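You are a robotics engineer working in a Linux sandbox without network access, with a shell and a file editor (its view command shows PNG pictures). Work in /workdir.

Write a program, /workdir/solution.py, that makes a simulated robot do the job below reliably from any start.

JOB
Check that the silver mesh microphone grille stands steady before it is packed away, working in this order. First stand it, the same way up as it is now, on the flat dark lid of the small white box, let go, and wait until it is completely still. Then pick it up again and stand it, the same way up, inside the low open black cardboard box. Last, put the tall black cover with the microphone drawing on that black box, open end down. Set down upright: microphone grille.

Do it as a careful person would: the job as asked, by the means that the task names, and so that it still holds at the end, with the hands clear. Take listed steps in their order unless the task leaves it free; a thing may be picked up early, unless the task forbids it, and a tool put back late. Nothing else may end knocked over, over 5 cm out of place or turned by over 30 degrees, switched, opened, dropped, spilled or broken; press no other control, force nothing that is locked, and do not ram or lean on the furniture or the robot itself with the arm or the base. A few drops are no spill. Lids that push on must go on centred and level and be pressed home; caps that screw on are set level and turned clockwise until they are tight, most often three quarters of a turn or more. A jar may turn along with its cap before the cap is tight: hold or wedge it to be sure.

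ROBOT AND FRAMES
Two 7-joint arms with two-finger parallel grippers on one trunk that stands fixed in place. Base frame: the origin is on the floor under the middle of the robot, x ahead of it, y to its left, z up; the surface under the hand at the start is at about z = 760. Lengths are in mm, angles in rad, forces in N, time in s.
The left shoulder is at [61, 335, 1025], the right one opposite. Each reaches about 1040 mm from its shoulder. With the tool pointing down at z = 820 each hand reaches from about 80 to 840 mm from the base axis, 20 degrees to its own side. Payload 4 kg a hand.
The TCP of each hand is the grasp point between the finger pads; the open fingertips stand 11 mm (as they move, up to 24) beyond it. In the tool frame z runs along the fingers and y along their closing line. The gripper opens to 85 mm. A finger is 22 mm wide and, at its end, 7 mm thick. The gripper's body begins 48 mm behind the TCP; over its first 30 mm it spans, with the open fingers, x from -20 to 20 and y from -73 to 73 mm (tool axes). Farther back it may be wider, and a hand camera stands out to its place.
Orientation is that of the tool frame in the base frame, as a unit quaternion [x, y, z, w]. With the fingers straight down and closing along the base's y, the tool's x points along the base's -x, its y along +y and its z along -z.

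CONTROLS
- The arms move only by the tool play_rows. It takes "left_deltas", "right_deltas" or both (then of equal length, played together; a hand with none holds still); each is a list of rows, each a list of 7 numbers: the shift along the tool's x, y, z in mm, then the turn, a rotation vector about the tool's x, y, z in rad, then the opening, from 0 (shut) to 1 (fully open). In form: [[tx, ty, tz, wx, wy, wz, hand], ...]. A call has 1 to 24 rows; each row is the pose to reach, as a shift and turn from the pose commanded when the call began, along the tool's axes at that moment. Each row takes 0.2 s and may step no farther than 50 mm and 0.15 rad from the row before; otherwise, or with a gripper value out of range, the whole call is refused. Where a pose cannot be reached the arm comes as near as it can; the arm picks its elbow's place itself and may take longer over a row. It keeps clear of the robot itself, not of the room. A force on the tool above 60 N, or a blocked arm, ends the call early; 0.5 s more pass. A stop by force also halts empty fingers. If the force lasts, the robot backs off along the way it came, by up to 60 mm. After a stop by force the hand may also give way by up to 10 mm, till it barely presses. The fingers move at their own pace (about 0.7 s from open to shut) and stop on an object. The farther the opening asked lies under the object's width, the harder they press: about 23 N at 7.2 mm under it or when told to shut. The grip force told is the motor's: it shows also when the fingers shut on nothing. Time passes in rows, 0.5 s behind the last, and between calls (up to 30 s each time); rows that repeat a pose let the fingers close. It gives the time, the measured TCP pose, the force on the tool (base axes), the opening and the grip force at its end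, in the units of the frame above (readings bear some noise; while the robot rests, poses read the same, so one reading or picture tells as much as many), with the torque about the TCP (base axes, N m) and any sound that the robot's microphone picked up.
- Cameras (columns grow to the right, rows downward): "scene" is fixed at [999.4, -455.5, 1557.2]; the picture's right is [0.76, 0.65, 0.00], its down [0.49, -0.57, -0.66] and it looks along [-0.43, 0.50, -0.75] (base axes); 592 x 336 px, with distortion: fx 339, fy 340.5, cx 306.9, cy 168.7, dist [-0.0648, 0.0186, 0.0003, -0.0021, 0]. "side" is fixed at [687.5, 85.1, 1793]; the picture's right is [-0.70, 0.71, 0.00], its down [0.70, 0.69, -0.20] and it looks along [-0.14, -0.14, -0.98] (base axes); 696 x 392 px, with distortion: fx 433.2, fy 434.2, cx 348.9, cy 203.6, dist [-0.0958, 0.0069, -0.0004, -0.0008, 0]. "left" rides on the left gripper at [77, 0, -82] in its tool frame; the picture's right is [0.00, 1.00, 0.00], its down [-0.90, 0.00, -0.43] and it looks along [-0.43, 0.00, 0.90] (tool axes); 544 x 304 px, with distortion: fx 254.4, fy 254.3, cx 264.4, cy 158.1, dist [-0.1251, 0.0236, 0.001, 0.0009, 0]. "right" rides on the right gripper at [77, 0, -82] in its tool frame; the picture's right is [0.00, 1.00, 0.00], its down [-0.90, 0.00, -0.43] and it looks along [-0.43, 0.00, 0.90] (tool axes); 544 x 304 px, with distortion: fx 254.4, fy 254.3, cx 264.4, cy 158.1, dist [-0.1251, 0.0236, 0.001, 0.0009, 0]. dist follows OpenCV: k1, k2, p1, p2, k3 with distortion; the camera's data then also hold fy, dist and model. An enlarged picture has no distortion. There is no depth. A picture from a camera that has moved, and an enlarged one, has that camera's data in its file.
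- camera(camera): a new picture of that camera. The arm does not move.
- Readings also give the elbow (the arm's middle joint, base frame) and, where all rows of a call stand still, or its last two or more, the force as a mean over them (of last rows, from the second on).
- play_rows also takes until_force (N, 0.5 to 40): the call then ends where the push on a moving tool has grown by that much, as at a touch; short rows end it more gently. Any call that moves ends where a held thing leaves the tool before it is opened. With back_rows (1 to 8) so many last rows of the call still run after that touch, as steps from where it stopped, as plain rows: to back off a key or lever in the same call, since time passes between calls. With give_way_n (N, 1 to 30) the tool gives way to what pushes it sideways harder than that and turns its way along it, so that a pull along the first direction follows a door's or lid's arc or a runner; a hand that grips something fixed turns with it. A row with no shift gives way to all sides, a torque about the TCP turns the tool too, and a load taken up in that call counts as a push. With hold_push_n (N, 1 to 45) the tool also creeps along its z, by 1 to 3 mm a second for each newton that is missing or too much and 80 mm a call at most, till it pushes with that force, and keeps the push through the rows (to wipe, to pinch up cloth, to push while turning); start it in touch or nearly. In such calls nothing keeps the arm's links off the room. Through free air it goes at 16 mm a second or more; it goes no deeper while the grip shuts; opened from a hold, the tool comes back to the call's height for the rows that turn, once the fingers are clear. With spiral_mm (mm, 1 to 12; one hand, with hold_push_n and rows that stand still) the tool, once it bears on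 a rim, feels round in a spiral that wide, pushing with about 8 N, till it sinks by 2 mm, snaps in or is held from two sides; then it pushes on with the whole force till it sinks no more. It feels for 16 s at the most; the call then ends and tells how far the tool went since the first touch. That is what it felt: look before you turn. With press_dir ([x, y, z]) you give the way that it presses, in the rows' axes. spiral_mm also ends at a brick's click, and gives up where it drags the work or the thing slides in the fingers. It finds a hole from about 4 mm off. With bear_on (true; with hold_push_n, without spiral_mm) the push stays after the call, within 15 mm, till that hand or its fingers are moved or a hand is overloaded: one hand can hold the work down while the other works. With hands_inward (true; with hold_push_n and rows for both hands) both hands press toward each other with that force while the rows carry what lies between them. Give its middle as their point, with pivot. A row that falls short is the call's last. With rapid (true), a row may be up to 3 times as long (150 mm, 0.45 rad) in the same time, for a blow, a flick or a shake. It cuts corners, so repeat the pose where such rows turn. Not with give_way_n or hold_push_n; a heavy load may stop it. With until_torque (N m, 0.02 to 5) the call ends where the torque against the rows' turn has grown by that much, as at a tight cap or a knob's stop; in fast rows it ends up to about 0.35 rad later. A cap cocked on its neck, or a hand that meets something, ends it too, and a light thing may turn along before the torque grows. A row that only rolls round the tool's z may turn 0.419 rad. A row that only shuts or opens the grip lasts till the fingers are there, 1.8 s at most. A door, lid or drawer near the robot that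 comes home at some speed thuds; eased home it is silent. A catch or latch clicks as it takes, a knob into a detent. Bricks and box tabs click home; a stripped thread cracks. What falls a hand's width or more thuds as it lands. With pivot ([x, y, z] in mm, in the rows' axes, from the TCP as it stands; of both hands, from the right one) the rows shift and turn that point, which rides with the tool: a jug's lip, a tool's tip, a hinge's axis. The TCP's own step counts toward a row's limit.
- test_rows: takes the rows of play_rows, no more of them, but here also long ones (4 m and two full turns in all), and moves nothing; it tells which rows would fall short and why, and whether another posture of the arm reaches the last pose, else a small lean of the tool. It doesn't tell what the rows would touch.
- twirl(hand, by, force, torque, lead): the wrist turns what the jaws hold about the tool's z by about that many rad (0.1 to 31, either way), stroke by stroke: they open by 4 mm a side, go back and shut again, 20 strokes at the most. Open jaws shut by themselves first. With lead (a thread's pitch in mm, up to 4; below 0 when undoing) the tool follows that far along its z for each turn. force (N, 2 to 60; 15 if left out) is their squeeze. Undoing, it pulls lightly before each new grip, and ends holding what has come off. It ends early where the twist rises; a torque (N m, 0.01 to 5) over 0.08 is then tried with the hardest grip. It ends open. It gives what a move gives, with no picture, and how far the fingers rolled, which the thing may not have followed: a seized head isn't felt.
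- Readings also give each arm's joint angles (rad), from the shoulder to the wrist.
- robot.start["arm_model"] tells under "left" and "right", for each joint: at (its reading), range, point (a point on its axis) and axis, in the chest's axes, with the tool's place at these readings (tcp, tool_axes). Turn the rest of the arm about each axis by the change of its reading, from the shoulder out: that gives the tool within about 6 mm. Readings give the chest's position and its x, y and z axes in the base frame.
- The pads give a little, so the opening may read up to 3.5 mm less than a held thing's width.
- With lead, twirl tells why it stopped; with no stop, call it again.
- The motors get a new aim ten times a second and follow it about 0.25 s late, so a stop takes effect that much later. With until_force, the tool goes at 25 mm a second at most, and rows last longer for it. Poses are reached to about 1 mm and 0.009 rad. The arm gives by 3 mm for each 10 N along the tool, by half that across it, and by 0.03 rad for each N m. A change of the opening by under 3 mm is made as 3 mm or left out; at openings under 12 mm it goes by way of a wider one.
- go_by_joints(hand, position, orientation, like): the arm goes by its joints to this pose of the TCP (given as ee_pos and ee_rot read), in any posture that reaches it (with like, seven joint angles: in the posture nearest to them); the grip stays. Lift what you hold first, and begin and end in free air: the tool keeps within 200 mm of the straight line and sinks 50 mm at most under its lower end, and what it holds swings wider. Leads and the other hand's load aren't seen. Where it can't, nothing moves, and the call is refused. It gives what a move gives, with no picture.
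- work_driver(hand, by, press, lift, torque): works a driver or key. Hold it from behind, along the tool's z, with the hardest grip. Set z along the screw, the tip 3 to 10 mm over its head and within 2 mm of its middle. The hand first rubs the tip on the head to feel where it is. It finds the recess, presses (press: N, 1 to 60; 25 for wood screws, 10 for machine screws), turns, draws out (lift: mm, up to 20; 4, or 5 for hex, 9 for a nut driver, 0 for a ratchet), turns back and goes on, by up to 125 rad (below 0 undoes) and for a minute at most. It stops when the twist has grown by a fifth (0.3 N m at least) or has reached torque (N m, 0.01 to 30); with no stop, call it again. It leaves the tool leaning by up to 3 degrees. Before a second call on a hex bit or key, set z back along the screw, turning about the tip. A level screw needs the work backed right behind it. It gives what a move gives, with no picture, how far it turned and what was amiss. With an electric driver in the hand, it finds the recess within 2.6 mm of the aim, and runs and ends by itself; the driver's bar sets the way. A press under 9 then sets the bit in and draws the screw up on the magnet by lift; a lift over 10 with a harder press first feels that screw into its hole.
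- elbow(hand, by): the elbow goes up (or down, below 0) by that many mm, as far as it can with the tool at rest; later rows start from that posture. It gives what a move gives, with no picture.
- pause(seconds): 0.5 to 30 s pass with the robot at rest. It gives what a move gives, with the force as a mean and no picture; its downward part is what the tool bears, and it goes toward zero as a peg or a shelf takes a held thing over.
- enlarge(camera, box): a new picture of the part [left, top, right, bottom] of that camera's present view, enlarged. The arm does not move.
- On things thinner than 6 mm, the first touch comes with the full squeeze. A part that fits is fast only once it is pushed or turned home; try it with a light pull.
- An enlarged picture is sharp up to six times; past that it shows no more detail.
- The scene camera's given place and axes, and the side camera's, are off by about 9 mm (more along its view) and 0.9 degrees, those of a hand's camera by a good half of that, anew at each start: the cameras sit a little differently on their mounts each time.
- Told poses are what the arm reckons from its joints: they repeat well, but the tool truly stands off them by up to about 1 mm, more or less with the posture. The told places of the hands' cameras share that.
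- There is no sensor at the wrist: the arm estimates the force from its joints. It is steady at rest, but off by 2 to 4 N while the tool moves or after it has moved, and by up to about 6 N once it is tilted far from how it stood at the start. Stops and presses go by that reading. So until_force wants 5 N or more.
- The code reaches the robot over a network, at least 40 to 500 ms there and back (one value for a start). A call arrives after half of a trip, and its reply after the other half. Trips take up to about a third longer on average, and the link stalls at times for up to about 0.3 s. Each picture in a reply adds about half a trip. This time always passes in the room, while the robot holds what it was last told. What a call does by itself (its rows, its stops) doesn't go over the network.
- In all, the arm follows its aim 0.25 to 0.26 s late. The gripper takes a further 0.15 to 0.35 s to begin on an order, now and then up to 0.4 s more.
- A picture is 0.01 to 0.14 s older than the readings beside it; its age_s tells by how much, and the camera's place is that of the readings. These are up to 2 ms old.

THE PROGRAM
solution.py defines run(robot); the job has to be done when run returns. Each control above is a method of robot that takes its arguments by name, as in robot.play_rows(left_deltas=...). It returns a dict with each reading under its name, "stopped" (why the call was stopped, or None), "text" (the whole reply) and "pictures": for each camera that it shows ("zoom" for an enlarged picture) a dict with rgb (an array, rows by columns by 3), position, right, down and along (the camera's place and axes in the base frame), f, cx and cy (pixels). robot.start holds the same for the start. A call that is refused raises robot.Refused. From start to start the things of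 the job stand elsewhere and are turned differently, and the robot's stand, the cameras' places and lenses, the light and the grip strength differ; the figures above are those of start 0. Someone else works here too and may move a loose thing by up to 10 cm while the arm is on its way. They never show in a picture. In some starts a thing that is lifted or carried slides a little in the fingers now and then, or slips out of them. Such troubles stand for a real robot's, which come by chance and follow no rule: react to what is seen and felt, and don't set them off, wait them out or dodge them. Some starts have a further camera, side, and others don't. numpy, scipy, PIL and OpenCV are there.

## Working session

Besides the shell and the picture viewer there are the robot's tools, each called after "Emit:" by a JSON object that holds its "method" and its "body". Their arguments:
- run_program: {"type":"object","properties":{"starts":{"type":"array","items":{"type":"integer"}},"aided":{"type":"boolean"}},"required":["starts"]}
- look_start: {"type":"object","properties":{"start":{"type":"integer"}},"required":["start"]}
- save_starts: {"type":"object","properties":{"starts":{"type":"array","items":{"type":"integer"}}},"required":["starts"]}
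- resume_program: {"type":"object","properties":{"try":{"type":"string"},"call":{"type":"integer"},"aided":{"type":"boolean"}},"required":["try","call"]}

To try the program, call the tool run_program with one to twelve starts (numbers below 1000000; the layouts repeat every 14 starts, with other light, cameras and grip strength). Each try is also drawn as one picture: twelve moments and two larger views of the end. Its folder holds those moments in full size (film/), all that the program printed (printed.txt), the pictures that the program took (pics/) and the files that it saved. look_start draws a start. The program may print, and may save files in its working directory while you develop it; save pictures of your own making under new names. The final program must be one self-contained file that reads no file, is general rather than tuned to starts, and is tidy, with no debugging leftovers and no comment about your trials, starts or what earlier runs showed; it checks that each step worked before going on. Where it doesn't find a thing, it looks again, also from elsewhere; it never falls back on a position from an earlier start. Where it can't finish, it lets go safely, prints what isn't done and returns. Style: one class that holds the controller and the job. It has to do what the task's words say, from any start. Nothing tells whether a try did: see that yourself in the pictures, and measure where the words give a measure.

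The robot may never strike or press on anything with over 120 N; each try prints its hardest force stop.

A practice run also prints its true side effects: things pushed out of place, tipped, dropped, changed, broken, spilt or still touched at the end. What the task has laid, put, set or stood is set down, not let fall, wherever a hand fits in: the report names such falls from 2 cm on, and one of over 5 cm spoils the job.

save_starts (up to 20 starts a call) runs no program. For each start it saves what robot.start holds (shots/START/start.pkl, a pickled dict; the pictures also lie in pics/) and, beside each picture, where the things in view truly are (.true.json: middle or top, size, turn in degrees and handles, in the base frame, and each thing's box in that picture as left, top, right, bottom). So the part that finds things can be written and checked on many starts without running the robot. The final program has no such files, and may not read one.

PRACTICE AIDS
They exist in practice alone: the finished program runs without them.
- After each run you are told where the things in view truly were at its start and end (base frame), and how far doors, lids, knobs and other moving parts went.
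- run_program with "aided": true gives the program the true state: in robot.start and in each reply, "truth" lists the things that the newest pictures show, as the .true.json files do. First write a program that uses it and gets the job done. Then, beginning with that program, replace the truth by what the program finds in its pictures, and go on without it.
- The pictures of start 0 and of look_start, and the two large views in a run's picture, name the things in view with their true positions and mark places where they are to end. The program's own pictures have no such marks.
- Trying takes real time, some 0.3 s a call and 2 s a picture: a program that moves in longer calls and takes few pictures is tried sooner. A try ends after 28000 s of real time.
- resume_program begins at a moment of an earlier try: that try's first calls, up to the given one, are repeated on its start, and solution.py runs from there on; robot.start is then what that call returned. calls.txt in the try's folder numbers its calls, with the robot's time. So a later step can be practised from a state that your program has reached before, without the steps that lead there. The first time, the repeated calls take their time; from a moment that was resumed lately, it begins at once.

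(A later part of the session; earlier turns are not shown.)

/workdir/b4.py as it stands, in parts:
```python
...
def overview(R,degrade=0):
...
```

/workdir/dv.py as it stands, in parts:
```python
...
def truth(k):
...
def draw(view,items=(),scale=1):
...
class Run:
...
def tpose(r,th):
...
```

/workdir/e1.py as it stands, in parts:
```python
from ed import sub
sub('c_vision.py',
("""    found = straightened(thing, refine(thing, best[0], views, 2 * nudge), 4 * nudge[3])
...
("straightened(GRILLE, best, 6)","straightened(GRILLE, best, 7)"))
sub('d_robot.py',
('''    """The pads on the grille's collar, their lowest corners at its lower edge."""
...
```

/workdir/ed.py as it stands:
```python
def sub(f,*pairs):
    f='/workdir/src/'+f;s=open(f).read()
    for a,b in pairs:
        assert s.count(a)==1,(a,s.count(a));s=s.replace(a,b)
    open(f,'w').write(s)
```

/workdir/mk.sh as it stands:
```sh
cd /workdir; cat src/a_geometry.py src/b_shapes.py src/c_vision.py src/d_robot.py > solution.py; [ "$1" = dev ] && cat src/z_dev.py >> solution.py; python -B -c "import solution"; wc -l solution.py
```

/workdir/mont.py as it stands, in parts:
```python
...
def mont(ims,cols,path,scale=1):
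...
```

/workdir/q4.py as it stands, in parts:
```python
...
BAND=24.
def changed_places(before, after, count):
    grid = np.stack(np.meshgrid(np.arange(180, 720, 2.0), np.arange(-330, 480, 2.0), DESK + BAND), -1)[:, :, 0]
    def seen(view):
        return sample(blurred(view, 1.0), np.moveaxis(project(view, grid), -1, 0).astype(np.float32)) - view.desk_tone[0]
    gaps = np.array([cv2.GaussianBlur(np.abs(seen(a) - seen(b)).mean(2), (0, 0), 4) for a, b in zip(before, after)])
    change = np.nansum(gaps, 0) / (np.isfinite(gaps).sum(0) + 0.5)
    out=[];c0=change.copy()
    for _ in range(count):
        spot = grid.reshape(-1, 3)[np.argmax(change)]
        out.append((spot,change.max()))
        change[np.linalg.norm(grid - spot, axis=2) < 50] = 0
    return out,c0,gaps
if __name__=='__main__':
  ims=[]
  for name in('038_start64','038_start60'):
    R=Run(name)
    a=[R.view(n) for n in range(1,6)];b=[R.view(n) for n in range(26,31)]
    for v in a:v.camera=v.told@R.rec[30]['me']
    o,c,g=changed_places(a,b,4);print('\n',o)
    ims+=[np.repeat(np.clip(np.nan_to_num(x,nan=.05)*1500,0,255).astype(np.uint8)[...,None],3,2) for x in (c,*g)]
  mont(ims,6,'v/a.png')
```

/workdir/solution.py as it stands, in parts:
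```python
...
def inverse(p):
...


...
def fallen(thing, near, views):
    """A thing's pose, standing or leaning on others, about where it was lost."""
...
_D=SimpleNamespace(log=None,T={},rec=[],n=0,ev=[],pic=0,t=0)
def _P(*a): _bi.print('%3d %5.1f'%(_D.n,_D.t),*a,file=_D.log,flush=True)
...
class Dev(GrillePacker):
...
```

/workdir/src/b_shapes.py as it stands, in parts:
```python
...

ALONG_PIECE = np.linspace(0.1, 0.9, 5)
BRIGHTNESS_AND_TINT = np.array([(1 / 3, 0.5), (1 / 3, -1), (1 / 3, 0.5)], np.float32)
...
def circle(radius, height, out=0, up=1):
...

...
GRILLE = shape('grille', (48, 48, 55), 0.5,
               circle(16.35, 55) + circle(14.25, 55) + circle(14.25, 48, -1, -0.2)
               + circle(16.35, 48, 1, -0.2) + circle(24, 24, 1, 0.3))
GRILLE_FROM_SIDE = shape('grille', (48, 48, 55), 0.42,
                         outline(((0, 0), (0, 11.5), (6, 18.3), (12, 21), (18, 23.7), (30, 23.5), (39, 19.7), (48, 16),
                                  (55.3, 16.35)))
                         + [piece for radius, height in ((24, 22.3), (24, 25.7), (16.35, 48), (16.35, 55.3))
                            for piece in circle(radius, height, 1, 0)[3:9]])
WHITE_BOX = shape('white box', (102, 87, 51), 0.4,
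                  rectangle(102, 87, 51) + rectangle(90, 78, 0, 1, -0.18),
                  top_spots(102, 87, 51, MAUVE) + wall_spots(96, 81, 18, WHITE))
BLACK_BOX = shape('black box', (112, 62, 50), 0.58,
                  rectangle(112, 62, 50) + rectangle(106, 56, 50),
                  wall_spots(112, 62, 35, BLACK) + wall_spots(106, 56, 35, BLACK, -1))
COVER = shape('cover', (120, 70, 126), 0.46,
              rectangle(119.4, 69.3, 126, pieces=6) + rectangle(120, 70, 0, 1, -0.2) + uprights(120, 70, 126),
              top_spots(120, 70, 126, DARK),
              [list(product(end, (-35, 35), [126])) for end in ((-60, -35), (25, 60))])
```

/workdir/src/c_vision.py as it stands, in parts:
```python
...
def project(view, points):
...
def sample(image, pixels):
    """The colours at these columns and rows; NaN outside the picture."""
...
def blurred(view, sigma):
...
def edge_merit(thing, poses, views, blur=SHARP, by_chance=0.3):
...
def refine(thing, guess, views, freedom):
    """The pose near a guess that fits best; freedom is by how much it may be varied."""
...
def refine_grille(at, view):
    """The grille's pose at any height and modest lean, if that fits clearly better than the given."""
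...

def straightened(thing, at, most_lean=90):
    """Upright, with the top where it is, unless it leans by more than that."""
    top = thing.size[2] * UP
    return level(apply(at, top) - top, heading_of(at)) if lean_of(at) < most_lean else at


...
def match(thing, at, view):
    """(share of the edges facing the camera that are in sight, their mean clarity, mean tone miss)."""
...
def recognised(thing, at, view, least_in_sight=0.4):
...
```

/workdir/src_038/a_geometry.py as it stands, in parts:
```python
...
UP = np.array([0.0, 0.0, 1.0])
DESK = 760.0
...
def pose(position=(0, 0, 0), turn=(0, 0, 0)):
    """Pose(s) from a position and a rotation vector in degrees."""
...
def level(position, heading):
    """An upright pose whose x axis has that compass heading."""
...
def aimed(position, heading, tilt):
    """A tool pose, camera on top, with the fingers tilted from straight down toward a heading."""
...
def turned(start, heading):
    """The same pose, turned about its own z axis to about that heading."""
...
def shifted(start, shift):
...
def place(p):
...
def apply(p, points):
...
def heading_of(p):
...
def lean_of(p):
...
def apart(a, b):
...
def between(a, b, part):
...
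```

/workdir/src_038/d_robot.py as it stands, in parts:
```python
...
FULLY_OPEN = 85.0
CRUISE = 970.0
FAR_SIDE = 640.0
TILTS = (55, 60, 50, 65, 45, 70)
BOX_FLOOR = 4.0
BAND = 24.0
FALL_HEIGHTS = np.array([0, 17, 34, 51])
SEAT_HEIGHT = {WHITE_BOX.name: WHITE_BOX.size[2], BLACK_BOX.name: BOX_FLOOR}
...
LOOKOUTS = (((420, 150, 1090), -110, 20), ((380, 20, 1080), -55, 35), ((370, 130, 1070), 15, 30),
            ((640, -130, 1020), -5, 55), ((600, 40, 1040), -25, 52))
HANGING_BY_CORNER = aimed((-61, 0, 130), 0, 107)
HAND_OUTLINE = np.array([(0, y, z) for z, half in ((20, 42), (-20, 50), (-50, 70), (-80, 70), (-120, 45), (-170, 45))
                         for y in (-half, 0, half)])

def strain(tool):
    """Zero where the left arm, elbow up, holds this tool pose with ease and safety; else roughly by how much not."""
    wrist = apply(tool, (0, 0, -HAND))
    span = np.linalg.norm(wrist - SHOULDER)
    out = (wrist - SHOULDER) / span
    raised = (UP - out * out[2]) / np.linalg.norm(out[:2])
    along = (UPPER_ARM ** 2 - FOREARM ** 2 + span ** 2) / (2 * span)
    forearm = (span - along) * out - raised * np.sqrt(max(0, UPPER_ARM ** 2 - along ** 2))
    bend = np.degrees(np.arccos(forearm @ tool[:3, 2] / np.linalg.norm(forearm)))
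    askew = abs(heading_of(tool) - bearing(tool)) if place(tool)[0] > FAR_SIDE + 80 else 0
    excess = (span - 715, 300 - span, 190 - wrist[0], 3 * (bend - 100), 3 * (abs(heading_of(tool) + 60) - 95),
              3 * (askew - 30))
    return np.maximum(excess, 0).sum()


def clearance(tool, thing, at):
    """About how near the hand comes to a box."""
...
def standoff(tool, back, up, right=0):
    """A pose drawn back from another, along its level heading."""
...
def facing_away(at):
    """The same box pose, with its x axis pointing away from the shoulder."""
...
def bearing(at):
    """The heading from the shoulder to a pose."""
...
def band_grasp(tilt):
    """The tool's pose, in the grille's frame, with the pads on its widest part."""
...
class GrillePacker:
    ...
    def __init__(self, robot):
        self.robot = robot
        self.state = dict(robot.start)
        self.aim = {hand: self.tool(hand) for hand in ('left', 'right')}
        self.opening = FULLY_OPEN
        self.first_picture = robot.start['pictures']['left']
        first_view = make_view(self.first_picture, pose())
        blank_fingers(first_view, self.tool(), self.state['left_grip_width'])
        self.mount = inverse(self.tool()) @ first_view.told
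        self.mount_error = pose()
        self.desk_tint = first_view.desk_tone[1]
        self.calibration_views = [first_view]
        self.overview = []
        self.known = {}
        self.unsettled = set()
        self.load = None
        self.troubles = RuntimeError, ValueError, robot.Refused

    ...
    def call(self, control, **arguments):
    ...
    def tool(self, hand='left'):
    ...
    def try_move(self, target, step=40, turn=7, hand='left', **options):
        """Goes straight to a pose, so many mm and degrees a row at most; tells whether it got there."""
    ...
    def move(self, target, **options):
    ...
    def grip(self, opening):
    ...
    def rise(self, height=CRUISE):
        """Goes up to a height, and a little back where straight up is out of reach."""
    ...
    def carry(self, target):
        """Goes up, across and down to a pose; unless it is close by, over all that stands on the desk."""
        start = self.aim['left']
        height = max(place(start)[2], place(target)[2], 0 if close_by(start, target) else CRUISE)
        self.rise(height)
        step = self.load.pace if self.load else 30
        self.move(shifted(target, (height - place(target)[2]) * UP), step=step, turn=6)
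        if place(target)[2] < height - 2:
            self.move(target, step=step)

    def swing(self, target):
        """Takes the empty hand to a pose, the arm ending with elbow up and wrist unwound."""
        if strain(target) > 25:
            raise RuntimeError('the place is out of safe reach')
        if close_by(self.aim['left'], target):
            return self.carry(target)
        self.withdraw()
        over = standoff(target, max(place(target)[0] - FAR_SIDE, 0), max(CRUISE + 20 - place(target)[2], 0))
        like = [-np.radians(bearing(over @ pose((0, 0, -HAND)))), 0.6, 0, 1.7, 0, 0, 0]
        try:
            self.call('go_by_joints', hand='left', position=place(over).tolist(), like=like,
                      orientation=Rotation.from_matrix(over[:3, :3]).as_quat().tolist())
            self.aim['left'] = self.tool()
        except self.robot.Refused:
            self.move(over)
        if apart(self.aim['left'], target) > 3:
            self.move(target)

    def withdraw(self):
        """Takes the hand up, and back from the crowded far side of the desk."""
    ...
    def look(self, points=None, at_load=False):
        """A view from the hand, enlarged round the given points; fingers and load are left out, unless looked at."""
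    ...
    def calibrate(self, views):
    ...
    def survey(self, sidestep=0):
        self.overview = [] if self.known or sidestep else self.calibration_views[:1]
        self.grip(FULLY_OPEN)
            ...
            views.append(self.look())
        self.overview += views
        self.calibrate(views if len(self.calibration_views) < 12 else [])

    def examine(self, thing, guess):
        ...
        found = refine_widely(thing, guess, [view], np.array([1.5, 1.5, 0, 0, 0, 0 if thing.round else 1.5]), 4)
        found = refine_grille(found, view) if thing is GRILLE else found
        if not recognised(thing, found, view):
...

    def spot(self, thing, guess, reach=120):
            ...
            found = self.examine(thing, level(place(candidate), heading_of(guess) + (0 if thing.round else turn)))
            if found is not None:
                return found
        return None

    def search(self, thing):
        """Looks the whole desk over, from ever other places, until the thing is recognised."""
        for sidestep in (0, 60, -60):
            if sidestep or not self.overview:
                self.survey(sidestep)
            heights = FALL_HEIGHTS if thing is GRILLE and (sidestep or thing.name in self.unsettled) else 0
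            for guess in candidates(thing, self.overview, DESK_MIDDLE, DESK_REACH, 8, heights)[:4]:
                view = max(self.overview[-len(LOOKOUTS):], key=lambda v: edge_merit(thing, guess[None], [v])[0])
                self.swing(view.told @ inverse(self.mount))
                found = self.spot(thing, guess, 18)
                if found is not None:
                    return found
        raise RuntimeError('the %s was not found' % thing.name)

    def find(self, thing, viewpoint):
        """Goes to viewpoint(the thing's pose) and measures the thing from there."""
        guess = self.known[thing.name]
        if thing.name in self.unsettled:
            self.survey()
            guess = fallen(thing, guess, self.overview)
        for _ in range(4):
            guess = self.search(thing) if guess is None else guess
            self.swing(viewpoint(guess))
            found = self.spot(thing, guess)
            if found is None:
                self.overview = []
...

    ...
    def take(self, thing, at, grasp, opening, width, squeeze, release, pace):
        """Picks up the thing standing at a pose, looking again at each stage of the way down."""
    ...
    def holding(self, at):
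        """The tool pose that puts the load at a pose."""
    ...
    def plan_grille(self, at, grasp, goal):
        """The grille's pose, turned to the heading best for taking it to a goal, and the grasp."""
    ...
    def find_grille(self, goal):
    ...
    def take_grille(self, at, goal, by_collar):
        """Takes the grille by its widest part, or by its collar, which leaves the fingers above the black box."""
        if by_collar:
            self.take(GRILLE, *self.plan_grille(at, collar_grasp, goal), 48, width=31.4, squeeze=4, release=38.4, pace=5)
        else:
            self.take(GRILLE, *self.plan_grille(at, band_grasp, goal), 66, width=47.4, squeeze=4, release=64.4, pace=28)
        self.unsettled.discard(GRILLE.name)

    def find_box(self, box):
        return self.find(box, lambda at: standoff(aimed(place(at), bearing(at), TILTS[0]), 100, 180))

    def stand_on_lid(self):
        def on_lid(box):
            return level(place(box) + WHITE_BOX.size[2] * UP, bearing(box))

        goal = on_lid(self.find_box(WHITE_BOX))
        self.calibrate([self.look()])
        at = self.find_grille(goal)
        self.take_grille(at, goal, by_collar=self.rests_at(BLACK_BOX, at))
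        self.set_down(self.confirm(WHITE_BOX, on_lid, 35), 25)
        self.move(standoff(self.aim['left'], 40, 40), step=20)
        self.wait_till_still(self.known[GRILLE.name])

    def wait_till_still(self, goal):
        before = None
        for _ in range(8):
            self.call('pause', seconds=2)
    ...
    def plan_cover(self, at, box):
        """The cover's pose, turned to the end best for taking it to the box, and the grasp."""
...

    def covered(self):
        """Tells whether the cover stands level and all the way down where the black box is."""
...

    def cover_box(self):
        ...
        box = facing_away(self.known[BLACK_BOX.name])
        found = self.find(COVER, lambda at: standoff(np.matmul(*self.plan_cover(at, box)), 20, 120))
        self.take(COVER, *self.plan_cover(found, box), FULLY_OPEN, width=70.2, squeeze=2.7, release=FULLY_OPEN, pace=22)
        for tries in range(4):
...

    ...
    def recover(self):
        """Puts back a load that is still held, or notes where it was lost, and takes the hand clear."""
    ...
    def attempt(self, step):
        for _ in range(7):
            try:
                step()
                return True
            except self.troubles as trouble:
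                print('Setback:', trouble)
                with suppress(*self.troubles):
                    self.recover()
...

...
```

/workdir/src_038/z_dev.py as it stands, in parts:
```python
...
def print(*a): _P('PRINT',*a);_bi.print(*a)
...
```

View /workdir/v/a.png

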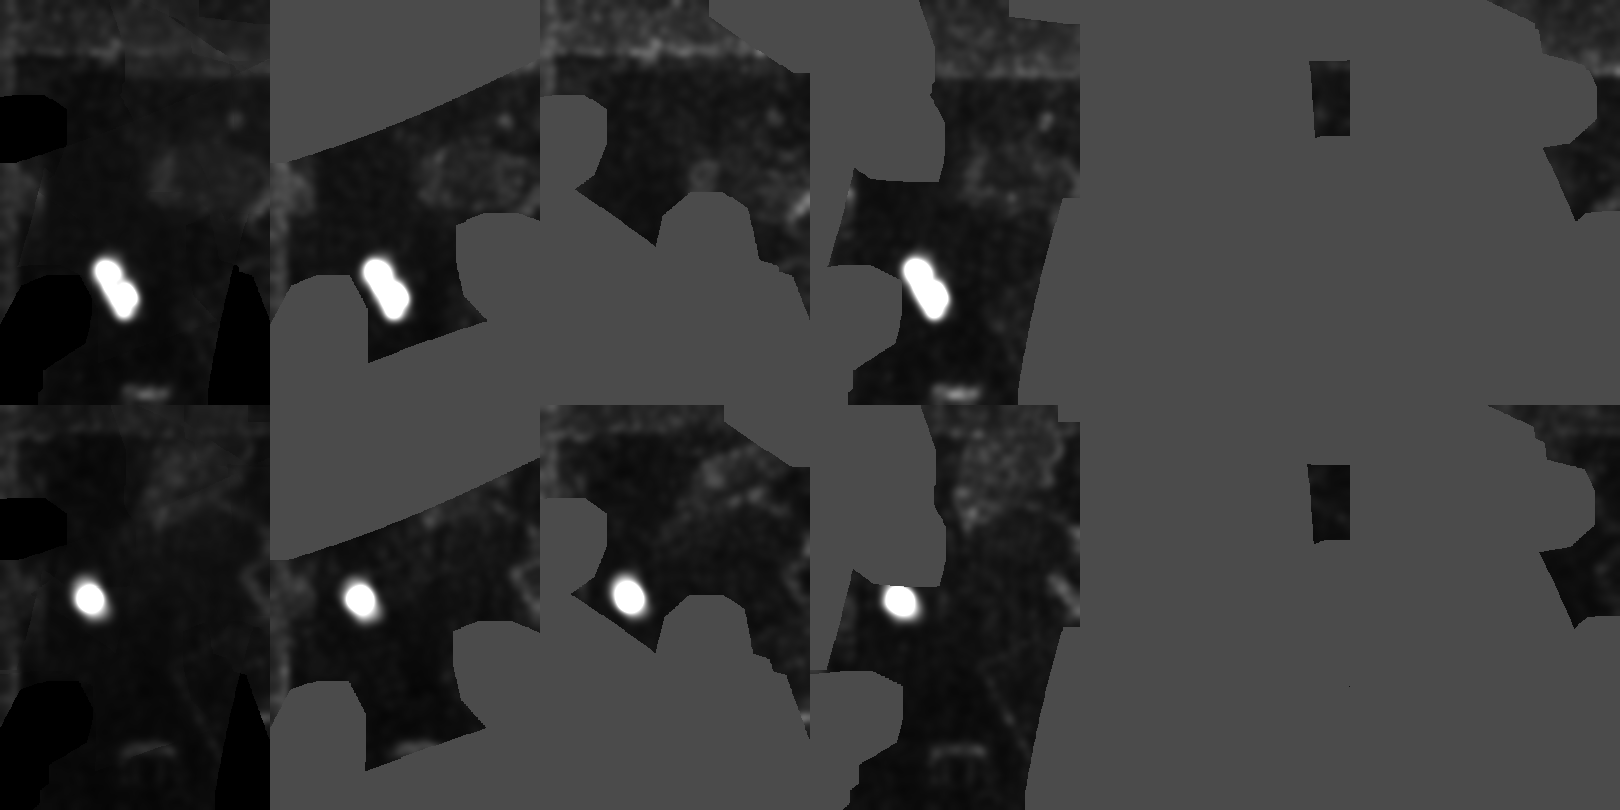

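```bash
cd /workdir; python - <<'E'
from ed import sub
sub('c_vision.py',
("""def straightened(""",'''def changed_places(before, after, count):
    """The places on the near part of the desk where views from the same lookouts differ most."""
    def seen(view):
        return sample(blurred(view, 1.0), np.moveaxis(project(view, grid), 2, 0).astype(np.float32)) - view.desk_tone[0]

    grid = np.dstack(np.meshgrid(np.arange(180, 720, 2), np.arange(-330, 480, 2), DESK + BAND))
    gaps = np.array([np.abs(seen(a) - seen(b)).mean(2) for a, b in zip(before, after)])
    change = cv2.GaussianBlur(np.nansum(gaps, 0) / (np.isfinite(gaps).sum(0) + 0.5), (0, 0), 6)
    for _ in range(count):
        spot = grid.reshape(-1, 3)[np.argmax(change)]
        change[np.linalg.norm(grid - spot, axis=2) < 45] = 0
        yield spot


def toppled(middle, reach, view):
    """The grille's pose on its side, with its middle within reach of a place, that fits a view from above best."""
    steps = np.arange(-reach, reach + 1, 2.5)
    grid = np.reshape(np.meshgrid(steps, steps, 0, np.arange(0, 360, 8)), (4, -1)).T
    poses = level(middle + grid[:, :3], grid[:, 3]) @ pose((-BAND, 0, 0), (0, 90, 0))
    likely = poses[np.argsort(-edge_merit(GRILLE_FROM_SIDE, poses, [view], 1.2))[:12]]
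    fits = np.array([refine(GRILLE_FROM_SIDE, start, [view], (0, 1.5, 1.5, 4, 0, 0)) for start in likely])
    return fits[np.argmax(edge_merit(GRILLE_FROM_SIDE, fits, [view]))]


def lies(at):
    return lean_of(at) > 65


def straightened('''))
sub('b_shapes.py',("ALONG_PIECE = np","BAND = 24.0\nALONG_PIECE = np"))
sub('d_robot.py',
("BAND = 24.0\n",""),
("CRUISE = 970.0\n","CRUISE = 970.0\nLOW_CARRY = 35.0\n"),
("""HAND_OUTLINE = np.array([(0, y, z) for z, half in ((20, 42), (-20, 50), (-50, 70), (-80, 70), (-120, 45), (-170, 45))
                         for y in (-half, 0, half)])""",
"""HAND_OUTLINE = np.array([(0, y, z) for z, half in ((20, 42), (-20, 50), (-50, 70), (-80, 70), (-120, 45), (-170, 45))
                         for y in (-half, 0, half)] + [(90, -25, -82), (90, 25, -82)])"""),
("""    excess = (span - 715, 300 - span, 190 - wrist[0], 3 * (bend - 100), 3 * (abs(heading_of(tool) + 60) - 95),
              3 * (askew - 30))
    return np.maximum(excess, 0).sum()""",
"""    wound = abs(heading_of(tool) + 60) if tool[2, 0] > 0 else 0
    excess = (span - 715, 300 - span, 190 - wrist[0], 3 * (bend - 100), 3 * (wound - 95), 3 * (askew - 30))
    return np.maximum(excess, 0).sum()"""),
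("""        self.overview = []
        self.known = {}""","""        self.first_survey, self.overview = [], []
        self.known = {}"""),
("""        start = self.aim['left']
        height = max(place(start)[2]""","""        start = self.aim['left']
        if self.load and place(start)[0] < FAR_SIDE and place(start @ self.load.held)[2] < DESK + LOW_CARRY:
            return self.carry_low(target)
        height = max(place(start)[2]"""),
('''    def swing(self, target):''','''    def carry_low(self, target):
        """Carries a load low over the open desk and round the cover, rising to a pose on the last leg."""
        def cost(via):
            way = [between(a, b, part) for a, b in ((start, via), (via, target)) for part in np.arange(0.125, 1.1, 0.125)]
            crowding = sum(max(0, 45 - clearance(tool, COVER, self.known[COVER.name])) for tool in way)
            return (apart(start, via) + 1.1 * apart(via, target) + 5 * max(map(strain, way))
                    + 10 * crowding * (self.load.thing is not COVER))

        def through(x, y):
            at = pose((x, y, place(start)[2]))
            midway = between(start, target, apart(start, at) / (apart(start, at) + apart(at, target)))
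            return shifted(midway, place(at) - place(midway))

        self.rise(place(self.holding(turned(pose((0, 0, DESK + LOW_CARRY)), 0)))[2])
        start = self.aim['left']
        via = min((through(x, y) for x in range(320, 561, 40) for y in range(-200, 281, 30)), key=cost)
        for goal in (via, target):
            self.move(goal, step=self.load.pace, turn=6)

    def swing(self, target):'''.replace("turned(pose((0, 0, DESK + LOW_CARRY)), 0)","pose((DESK + LOW_CARRY) * UP)")),
("""        self.overview += views
""","""        self.overview += views
        self.first_survey = self.first_survey or views
"""),
("found = refine_grille(found, view) if thing is GRILLE else found","found = refine_grille(found, view) if thing is GRILLE and not lies(found) else found"),
("""                if found is not None:
                    return found
        raise RuntimeError('the %s was not found' % thing.name)
""","""                if found is not None:
                    return found
            found = self.search_toppled() if thing is GRILLE and thing.name in self.known and not sidestep else None
            if found is not None:
                return found
        raise LookupError('the %s was not found' % thing.name)

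    def search_toppled(self):
        \"\"\"Looks down on the places that have changed for the grille lying on its side; its pose, or None.\"\"\"
        for middle in changed_places(self.first_survey, self.overview[-len(LOOKOUTS):], 3):
            over = min((aimed((*middle[:2], CRUISE), heading, 25) for heading in range(-150, 30, 15)), key=strain)
            if strain(over) < 25:
                self.swing(over)
                for reach in (35, 5):
                    view = self.look(middle + (reach + 35) * np.array([(1, 0, 0), (0, 1, 0), (-1, 0, 0), (0, -1, 0)]))
                    at = toppled(middle, reach, view)
                    middle = apply(at, BAND * UP)
                if recognised(GRILLE_FROM_SIDE, at, view):
                    return at
        return None
"""),
("""            guess = self.search(thing) if guess is None else guess
""","""            guess = self.search(thing) if guess is None else guess
            if lies(guess):
                return guess
"""),
("self.troubles = RuntimeError, ValueError, robot.Refused","self.troubles = RuntimeError, LookupError, ValueError, robot.Refused"),
("""        if by_collar:
            self.take(GRILLE, *self.plan_grille(at, collar_grasp, goal), 48, width=31.4, squeeze=4, release=38.4, pace=5)
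        else:
            self.take(GRILLE, *self.plan_grille(at, band_grasp, goal), 66, width=47.4, squeeze=4, release=64.4, pace=28)
        self.unsettled.discard(GRILLE.name)
""","""        if by_collar:
            self.take(GRILLE, *self.plan_grille(at, collar_grasp, goal), 48, width=31.4, squeeze=4, release=38.4, pace=5)
        elif lies(at):
            self.take_toppled(at)
        else:
            self.take_by_band(*self.plan_grille(at, band_grasp, goal))
        self.unsettled.discard(GRILLE.name)

    def take_by_band(self, at, grasp):
        self.take(GRILLE, at, grasp, 66, width=47.4, squeeze=4, release=64.4, pace=28)

    def take_toppled(self, at):
        \"\"\"Takes a lying grille as if it stood, the hand leaning back over it, and unwinds the wrist.\"\"\"
        def room(grasp):
            return clearance(at @ grasp, COVER, self.known[COVER.name])

        grasp = min(map(band_grasp, (65, 70, 60)), key=lambda grasp: strain(at @ grasp) + max(0, 20 - room(grasp)))
        if room(grasp) < 5:
            raise RuntimeError('the toppled grille lies too near the cover')
        self.swing(shifted(at @ grasp, 100 * UP))
        self.take_by_band(at, grasp)
        self.rise()
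        self.move(aimed((480, 100, CRUISE), heading_of(self.tool()) + np.degrees(self.state['left_joint angles'][6]), 25))
"""),
("""        goal = on_lid(self.find_box(WHITE_BOX))
        self.calibrate([self.look()])
""","""        goal = on_lid(self.find_box(WHITE_BOX))
        self.calibrate([self.look()])
        self.find_cover()
"""),
("""    def covered(self):""","""    def find_cover(self):
        box = facing_away(self.known[BLACK_BOX.name])
        at = self.find(COVER, lambda at: standoff(np.matmul(*self.plan_cover(at, box)), 20, 120))
        return self.plan_cover(at, box)

    def covered(self):"""),
("""        found = self.find(COVER, lambda at: standoff(np.matmul(*self.plan_cover(at, box)), 20, 120))
        self.take(COVER, *self.plan_cover(found, box), FULLY""","""        self.take(COVER, *self.find_cover(), FULLY"""),
("""        for _ in range(7):
            try:
                step()
                return True
            except self.troubles as trouble:
                print('Setback:', trouble)
""","""        patience = 7
        while patience > 0:
            try:
                step()
                return True
            except self.troubles as trouble:
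                print('Setback:', trouble)
                patience -= 3 if isinstance(trouble, LookupError) else 1
"""))
E
cat > q5.py <<'E'
from dv import *
import time
R=Run('038_start64')
a=[R.view(n) for n in range(1,6)];b=[R.view(n) for n in range(26,31)]
for v in a:v.camera=v.told@R.rec[30]['me']
print(list(changed_places(a,b,3)))
v=R.view(31);t=time.time();at=toppled(np.array([396,220,784.]),35,v);print(time.time()-t,apply(at,(0,0,27.5)),at[:3,2],match(GRILLE_FROM_SIDE,at,v))
mont([draw(v,[(GRILLE_FROM_SIDE,at)],2)],1,'v/a.png')
E
python q5.py
```

```text
[array([434., 260., 784.]), array([396., 210., 784.]), array([388., 256., 784.])]
0.34497976303100586 [401.7  239.68 784.  ] [-0.63 -0.78  0.  ] (np.float64(1.0), np.float32(0.493765), np.float64(0.0))
```

View /workdir/v/a.png

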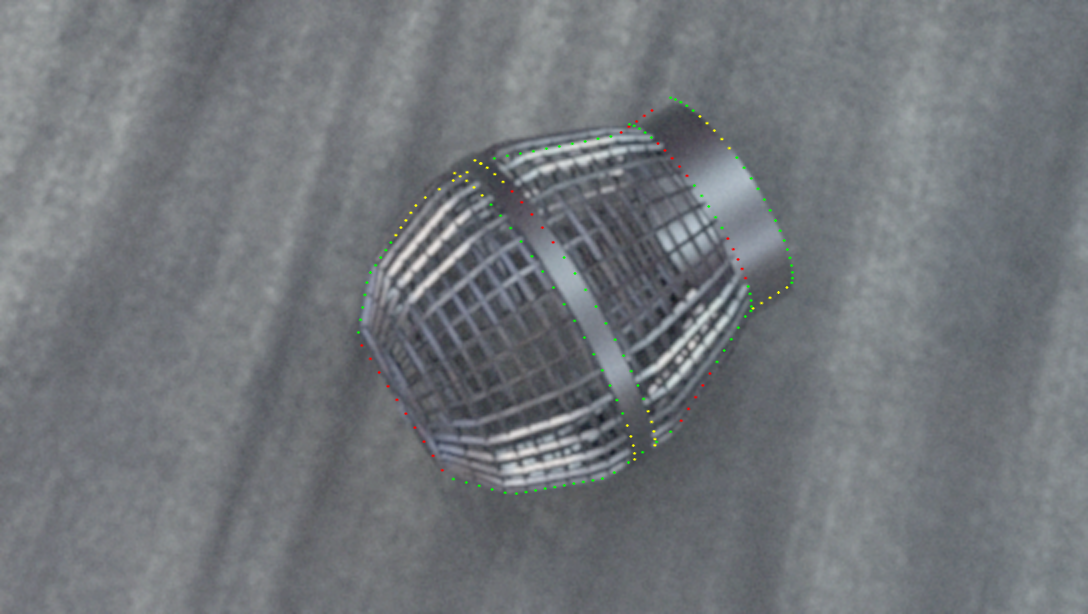

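```bash
cd /workdir; python - <<'E'
from ed import sub
sub('d_robot.py',("""        if thing.name in self.unsettled:
            self.survey()
            guess = fallen(thing, guess, self.overview)""","""        if thing.name in self.unsettled or lies(guess):
            self.survey()
            guess = fallen(thing, straightened(thing, guess), self.overview)"""))
sub('b_shapes.py',("(16.35, 48), (16.35, 55.3))","(16.35, 47.5), (16.35, 55.3))"))
E
cat > src/y_lay.py <<'E'


def run(robot):
    _D.log=open('log.txt','w')
    s=Dev(robot)
    try:
        s.attempt(s.prepare)
        rnd=np.random.default_rng(int(robot.start['left_ee_pos'][2]*10))
        goal=level(place(s.known['white box'])+51*UP,bearing(s.known['white box']))
        at=s.find_grille(goal);at,_=s.plan_grille(at,band_grasp,goal)
        s.take_by_band(at,band_grasp(62));s.rise()
        s.move(aimed((480,100,CRUISE),-30,25))
        while True:
            a=ALPHA.pop(rnd.integers(len(ALPHA))) if ALPHA else rnd.uniform(-180,180)
            p=(rnd.uniform(330,520),rnd.uniform(0,230),784);lie=level(p,a)@pose((-BAND,0,0),(0,90,0));t=s.holding(lie)
            if strain(t)==0 and strain(shifted(t,190*UP))<20 and clearance(t,COVER,s.known['cover'])>25 and apart(lie,s.known['cover'])>130:break
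        _P('LAY',p,a);_bi.print('LAY',np.round(p),round(a))
        rel=(a+30+180)%360-180
        s.move(aimed((480,100,CRUISE),-30+rel/2,0));s.move(shifted(t,185*UP));s.move(shifted(t,15*UP));s.try_move(shifted(t,-3*UP),step=3,until_force=5)
        s.move(shifted(s.aim['left'],4*UP));s.grip(66);s.call('pause',seconds=2);s.recover()
        s.attempt(s.stand_on_lid);s.withdraw()
    finally:_pk.dump((_D.rec,_D.ev),open('rec.pkl','wb'))
ALPHA=[]
E
cat mk.sh; sh mk.sh dev; cat src/y_lay.py >> solution.py; python -c "
import ast;ast.parse(open('solution.py').read())"
cat > q6.py <<'E'
from dv import *
exec(open('src/d_robot.py').read())
import time
class S(GrillePacker):
    def __init__(s):pass
    def rise(s,h=CRUISE):s.aim['left']=shifted(s.aim['left'],(h-place(s.aim['left'])[2])*UP)
    def move(s,t,**k):s.way.append(t)
ims=[]
for k in range(14):
    T=truth(k);r={'T':T};s=S();s.known={th.name:tpose(r,th)[0] for th in(GRILLE,WHITE_BOX,BLACK_BOX,COVER)};s.known['white box'][2,3]=760
    b=s.known['white box'];goal=level(place(b)+51*UP,bearing(b));at,g=s.plan_grille(s.known['grille'],band_grasp,goal)
    s.load=SimpleNamespace(thing=GRILLE,held=inverse(g),pace=28);s.aim={'left':shifted(at@g,11*UP)};s.way=[]
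    t=time.time();s.carry(standoff(s.holding(goal),80,35));t=time.time()-t
    W=[s.aim['left']]+s.way;P=[between(a,b,u) for a,b in zip(W,W[1:]) for u in np.linspace(0,1,15)]
    c=s.known['cover'];cl=min(clearance(p,COVER,c) for p in P)
    gd=min(np.linalg.norm(np.maximum(np.abs(place(inverse(c)@p@s.load.held))[:2]-(60,35),0))-24 for p in P)
    print(k,'via',place(W[1]),'clear %.0f grille %.0f strain %.0f t %.1f'%(cl,gd,max(map(strain,P)),t),'start clear %.0f'%clearance(W[0],COVER,c))
    im=np.full((400,450,3),255,np.uint8);px=lambda p:(np.array(p)[...,:2]*(.5,-.5)+(-50,220)).astype(np.int32)
    for th in(COVER,WHITE_BOX,BLACK_BOX):cv2.fillConvexPoly(im,cv2.convexHull(px(apply(s.known[th.name],th.corners))),(90,90,90))
    for p in P[::3]:cv2.polylines(im,[cv2.convexHull(px(apply(p,HAND_OUTLINE)))],True,(0,0,255));cv2.circle(im,tuple(map(int,px(place(p@s.load.held)))),12,(255,0,0))
    cv2.putText(im,str(k),(5,20),0,.6,(0,0,0),2);ims.append(im)
mont(ims,5,'v/a.png')
E
python q6.py
```

```text
cd /workdir; cat src/a_geometry.py src/b_shapes.py src/c_vision.py src/d_robot.py > solution.py; [ "$1" = dev ] && cat src/z_dev.py >> solution.py; python -B -c "import solution"; wc -l solution.py
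1198 solution.py
0 via [560.   100.   822.99] clear 32 grille 28 strain 0 t 0.2 start clear 32
1 via [560.   -50.   822.99] clear 104 grille 113 strain 0 t 0.2 start clear 196
2 via [560.    40.   822.99] clear 68 grille 85 strain 0 t 0.2 start clear 270
3 via [560.    40.   822.99] clear 89 grille 138 strain 0 t 0.2 start clear 89
4 via [560.   -20.   822.35] clear 52 grille 65 strain 6 t 0.2 start clear 180
5 via [560.    40.   822.99] clear 104 grille 118 strain 0 t 0.2 start clear 223
6 via [440.    40.   822.99] clear 39 grille 53 strain 0 t 0.2 start clear 45
7 via [560.    70.   822.99] clear 45 grille 56 strain 0 t 0.2 start clear 67
8 via [560.   280.   822.99] clear 25 grille 81 strain 0 t 0.2 start clear 200
9 via [560.    70.   822.99] clear 108 grille 134 strain 0 t 0.2 start clear 230
10 via [560.    70.   822.99] clear 48 grille 69 strain 0 t 0.2 start clear 97
11 via [520.   280.   822.99] clear 28 grille 43 strain 0 t 0.2 start clear 31
12 via [560.   100.   822.99] clear 76 grille 89 strain 0 t 0.2 start clear 190
13 via [560.    10.   822.99] clear 47 grille 40 strain 0 t 0.2 start clear 111
```

View /workdir/v/a.png

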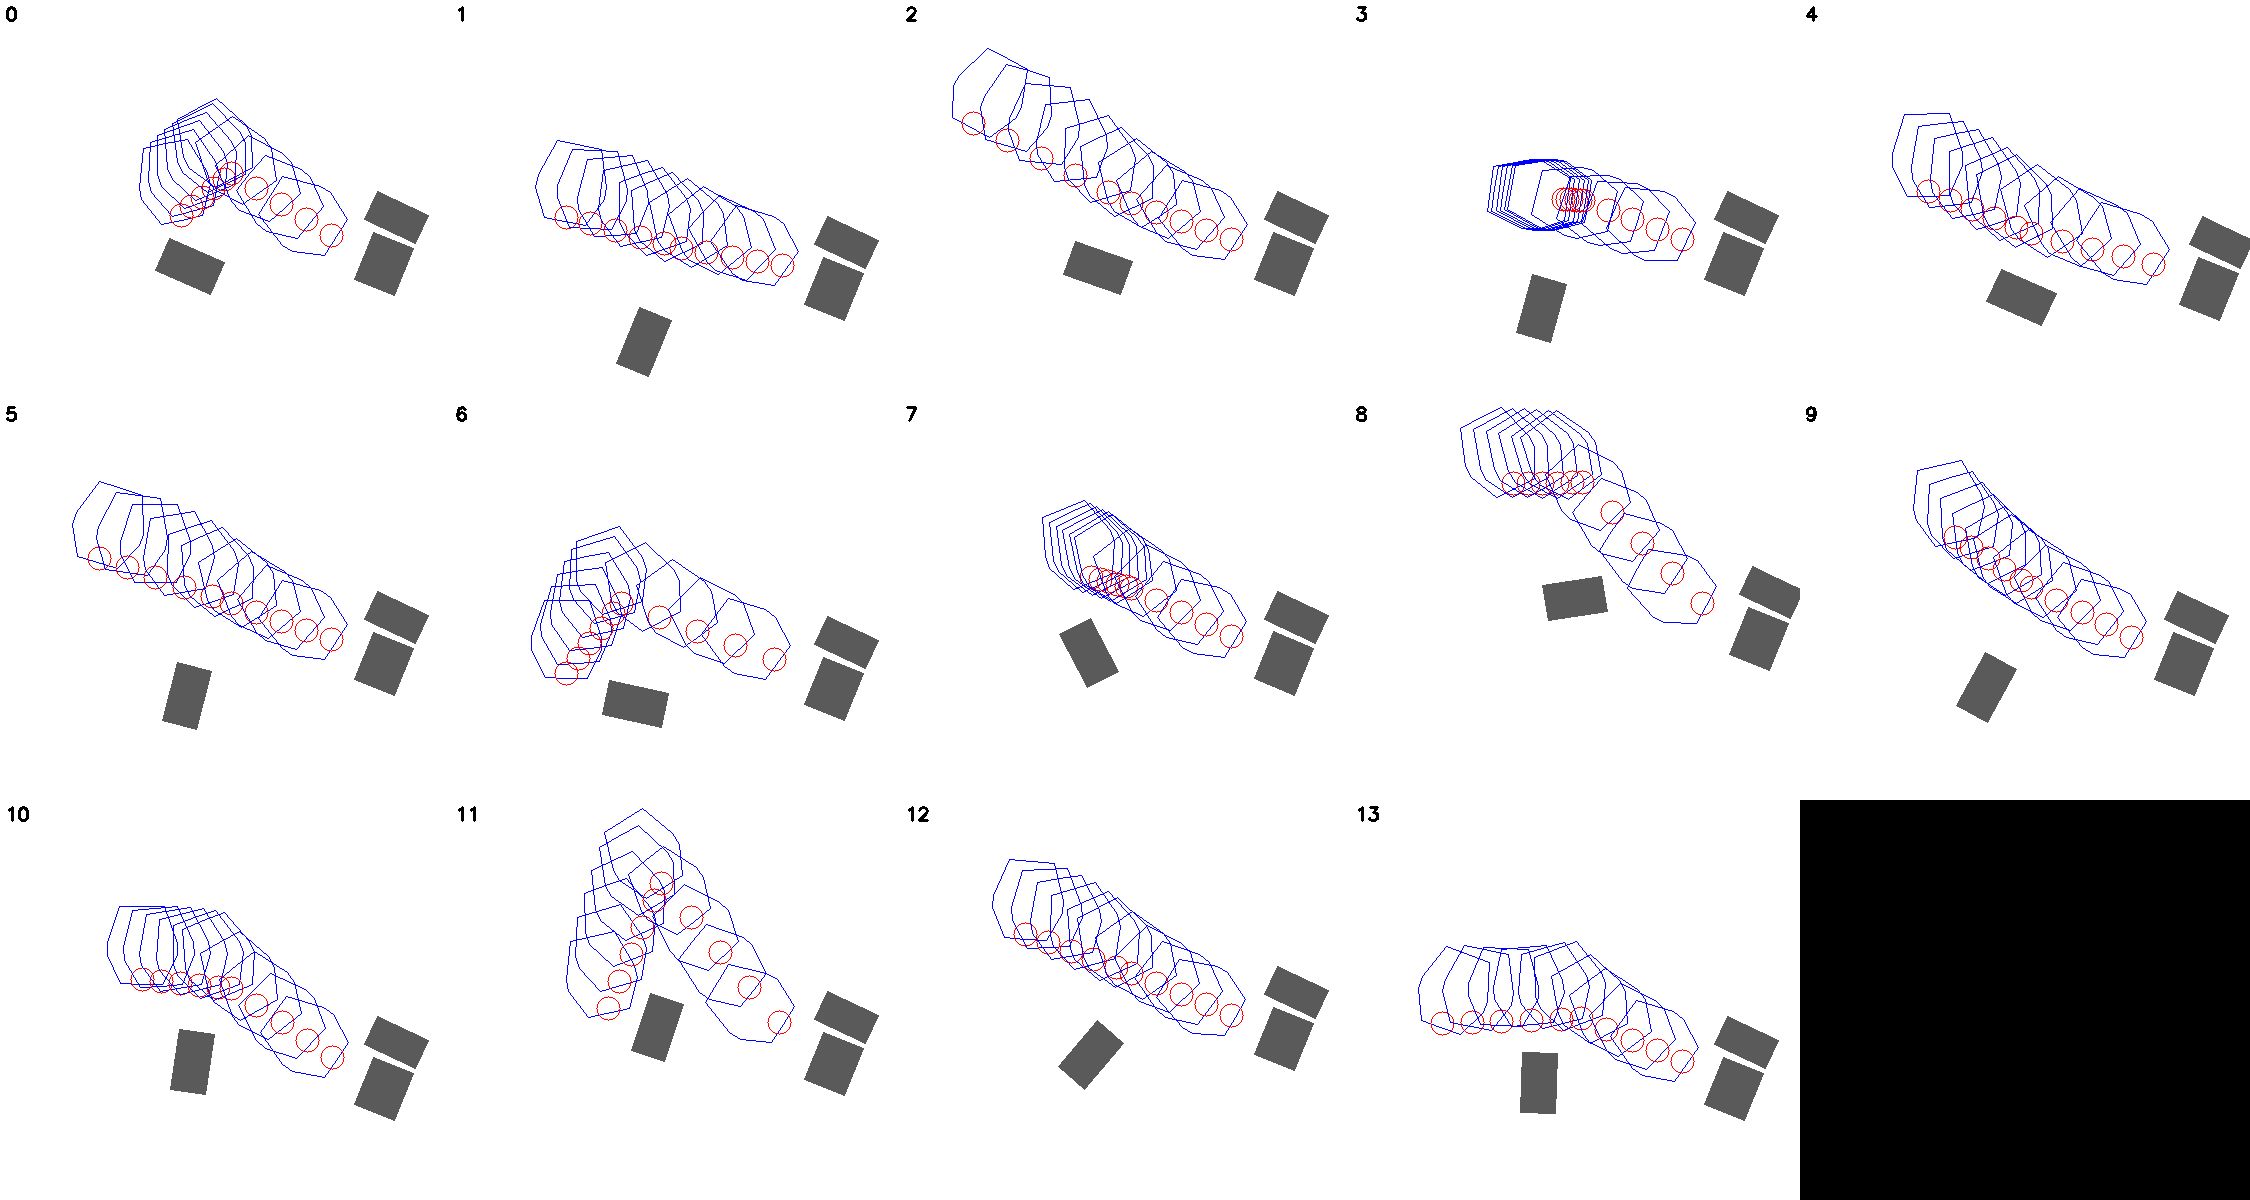

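```bash
cd /workdir; python - <<'E'
from ed import sub
sub('d_robot.py',("max(0, 45 - clearance(tool, COVER","max(0, 40 - clearance(tool, COVER"),("for y in range(-200, 281, 30))","for y in range(-200, 201, 25))"),
("""HAND_OUTLINE = np.array([(0, y, z) for z, half in ((20, 42), (-20, 50), (-50, 70), (-80, 70), (-120, 45), (-170, 45))
                         for y in (-half, 0, half)] + [(90, -25, -82), (90, 25, -82)])""",
"""HAND_SECTIONS = (0, 20, 42), (0, -20, 50), (0, -50, 70), (0, -80, 70), (0, -120, 45), (0, -170, 45), (90, -82, 25)
HAND_OUTLINE = np.array([(x, y, z) for x, z, half in HAND_SECTIONS for y in (-half, 0, half)])"""))
E
python q6.py; sh mk.sh dev; cat src/y_lay.py >> solution.py
```

```text
0 via [520.    75.   822.99] clear 32 grille 28 strain 0 t 0.2 start clear 32
1 via [560.   -50.   822.99] clear 104 grille 113 strain 0 t 0.2 start clear 196
2 via [560.    50.   822.99] clear 73 grille 92 strain 0 t 0.2 start clear 270
3 via [560.    25.   822.99] clear 80 grille 132 strain 0 t 0.2 start clear 89
4 via [560.     0.   822.35] clear 70 grille 82 strain 6 t 0.2 start clear 180
5 via [560.    25.   822.99] clear 92 grille 104 strain 0 t 0.2 start clear 223
6 via [400.   -25.   822.99] clear 37 grille 50 strain 0 t 0.2 start clear 45
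7 via [560.    75.   822.99] clear 48 grille 57 strain 0 t 0.2 start clear 67
8 via [560.   200.   822.99] clear 0 grille 41 strain 0 t 0.2 start clear 200
9 via [560.    75.   822.99] clear 110 grille 139 strain 0 t 0.2 start clear 230
10 via [560.    50.   822.99] clear 38 grille 55 strain 0 t 0.2 start clear 97
11 via [560.   200.   822.99] clear 15 grille 21 strain 0 t 0.2 start clear 31
12 via [560.   100.   822.99] clear 76 grille 89 strain 0 t 0.2 start clear 190
13 via [520.    25.   822.99] clear 46 grille 51 strain 0 t 0.2 start clear 111
1198 solution.py
```

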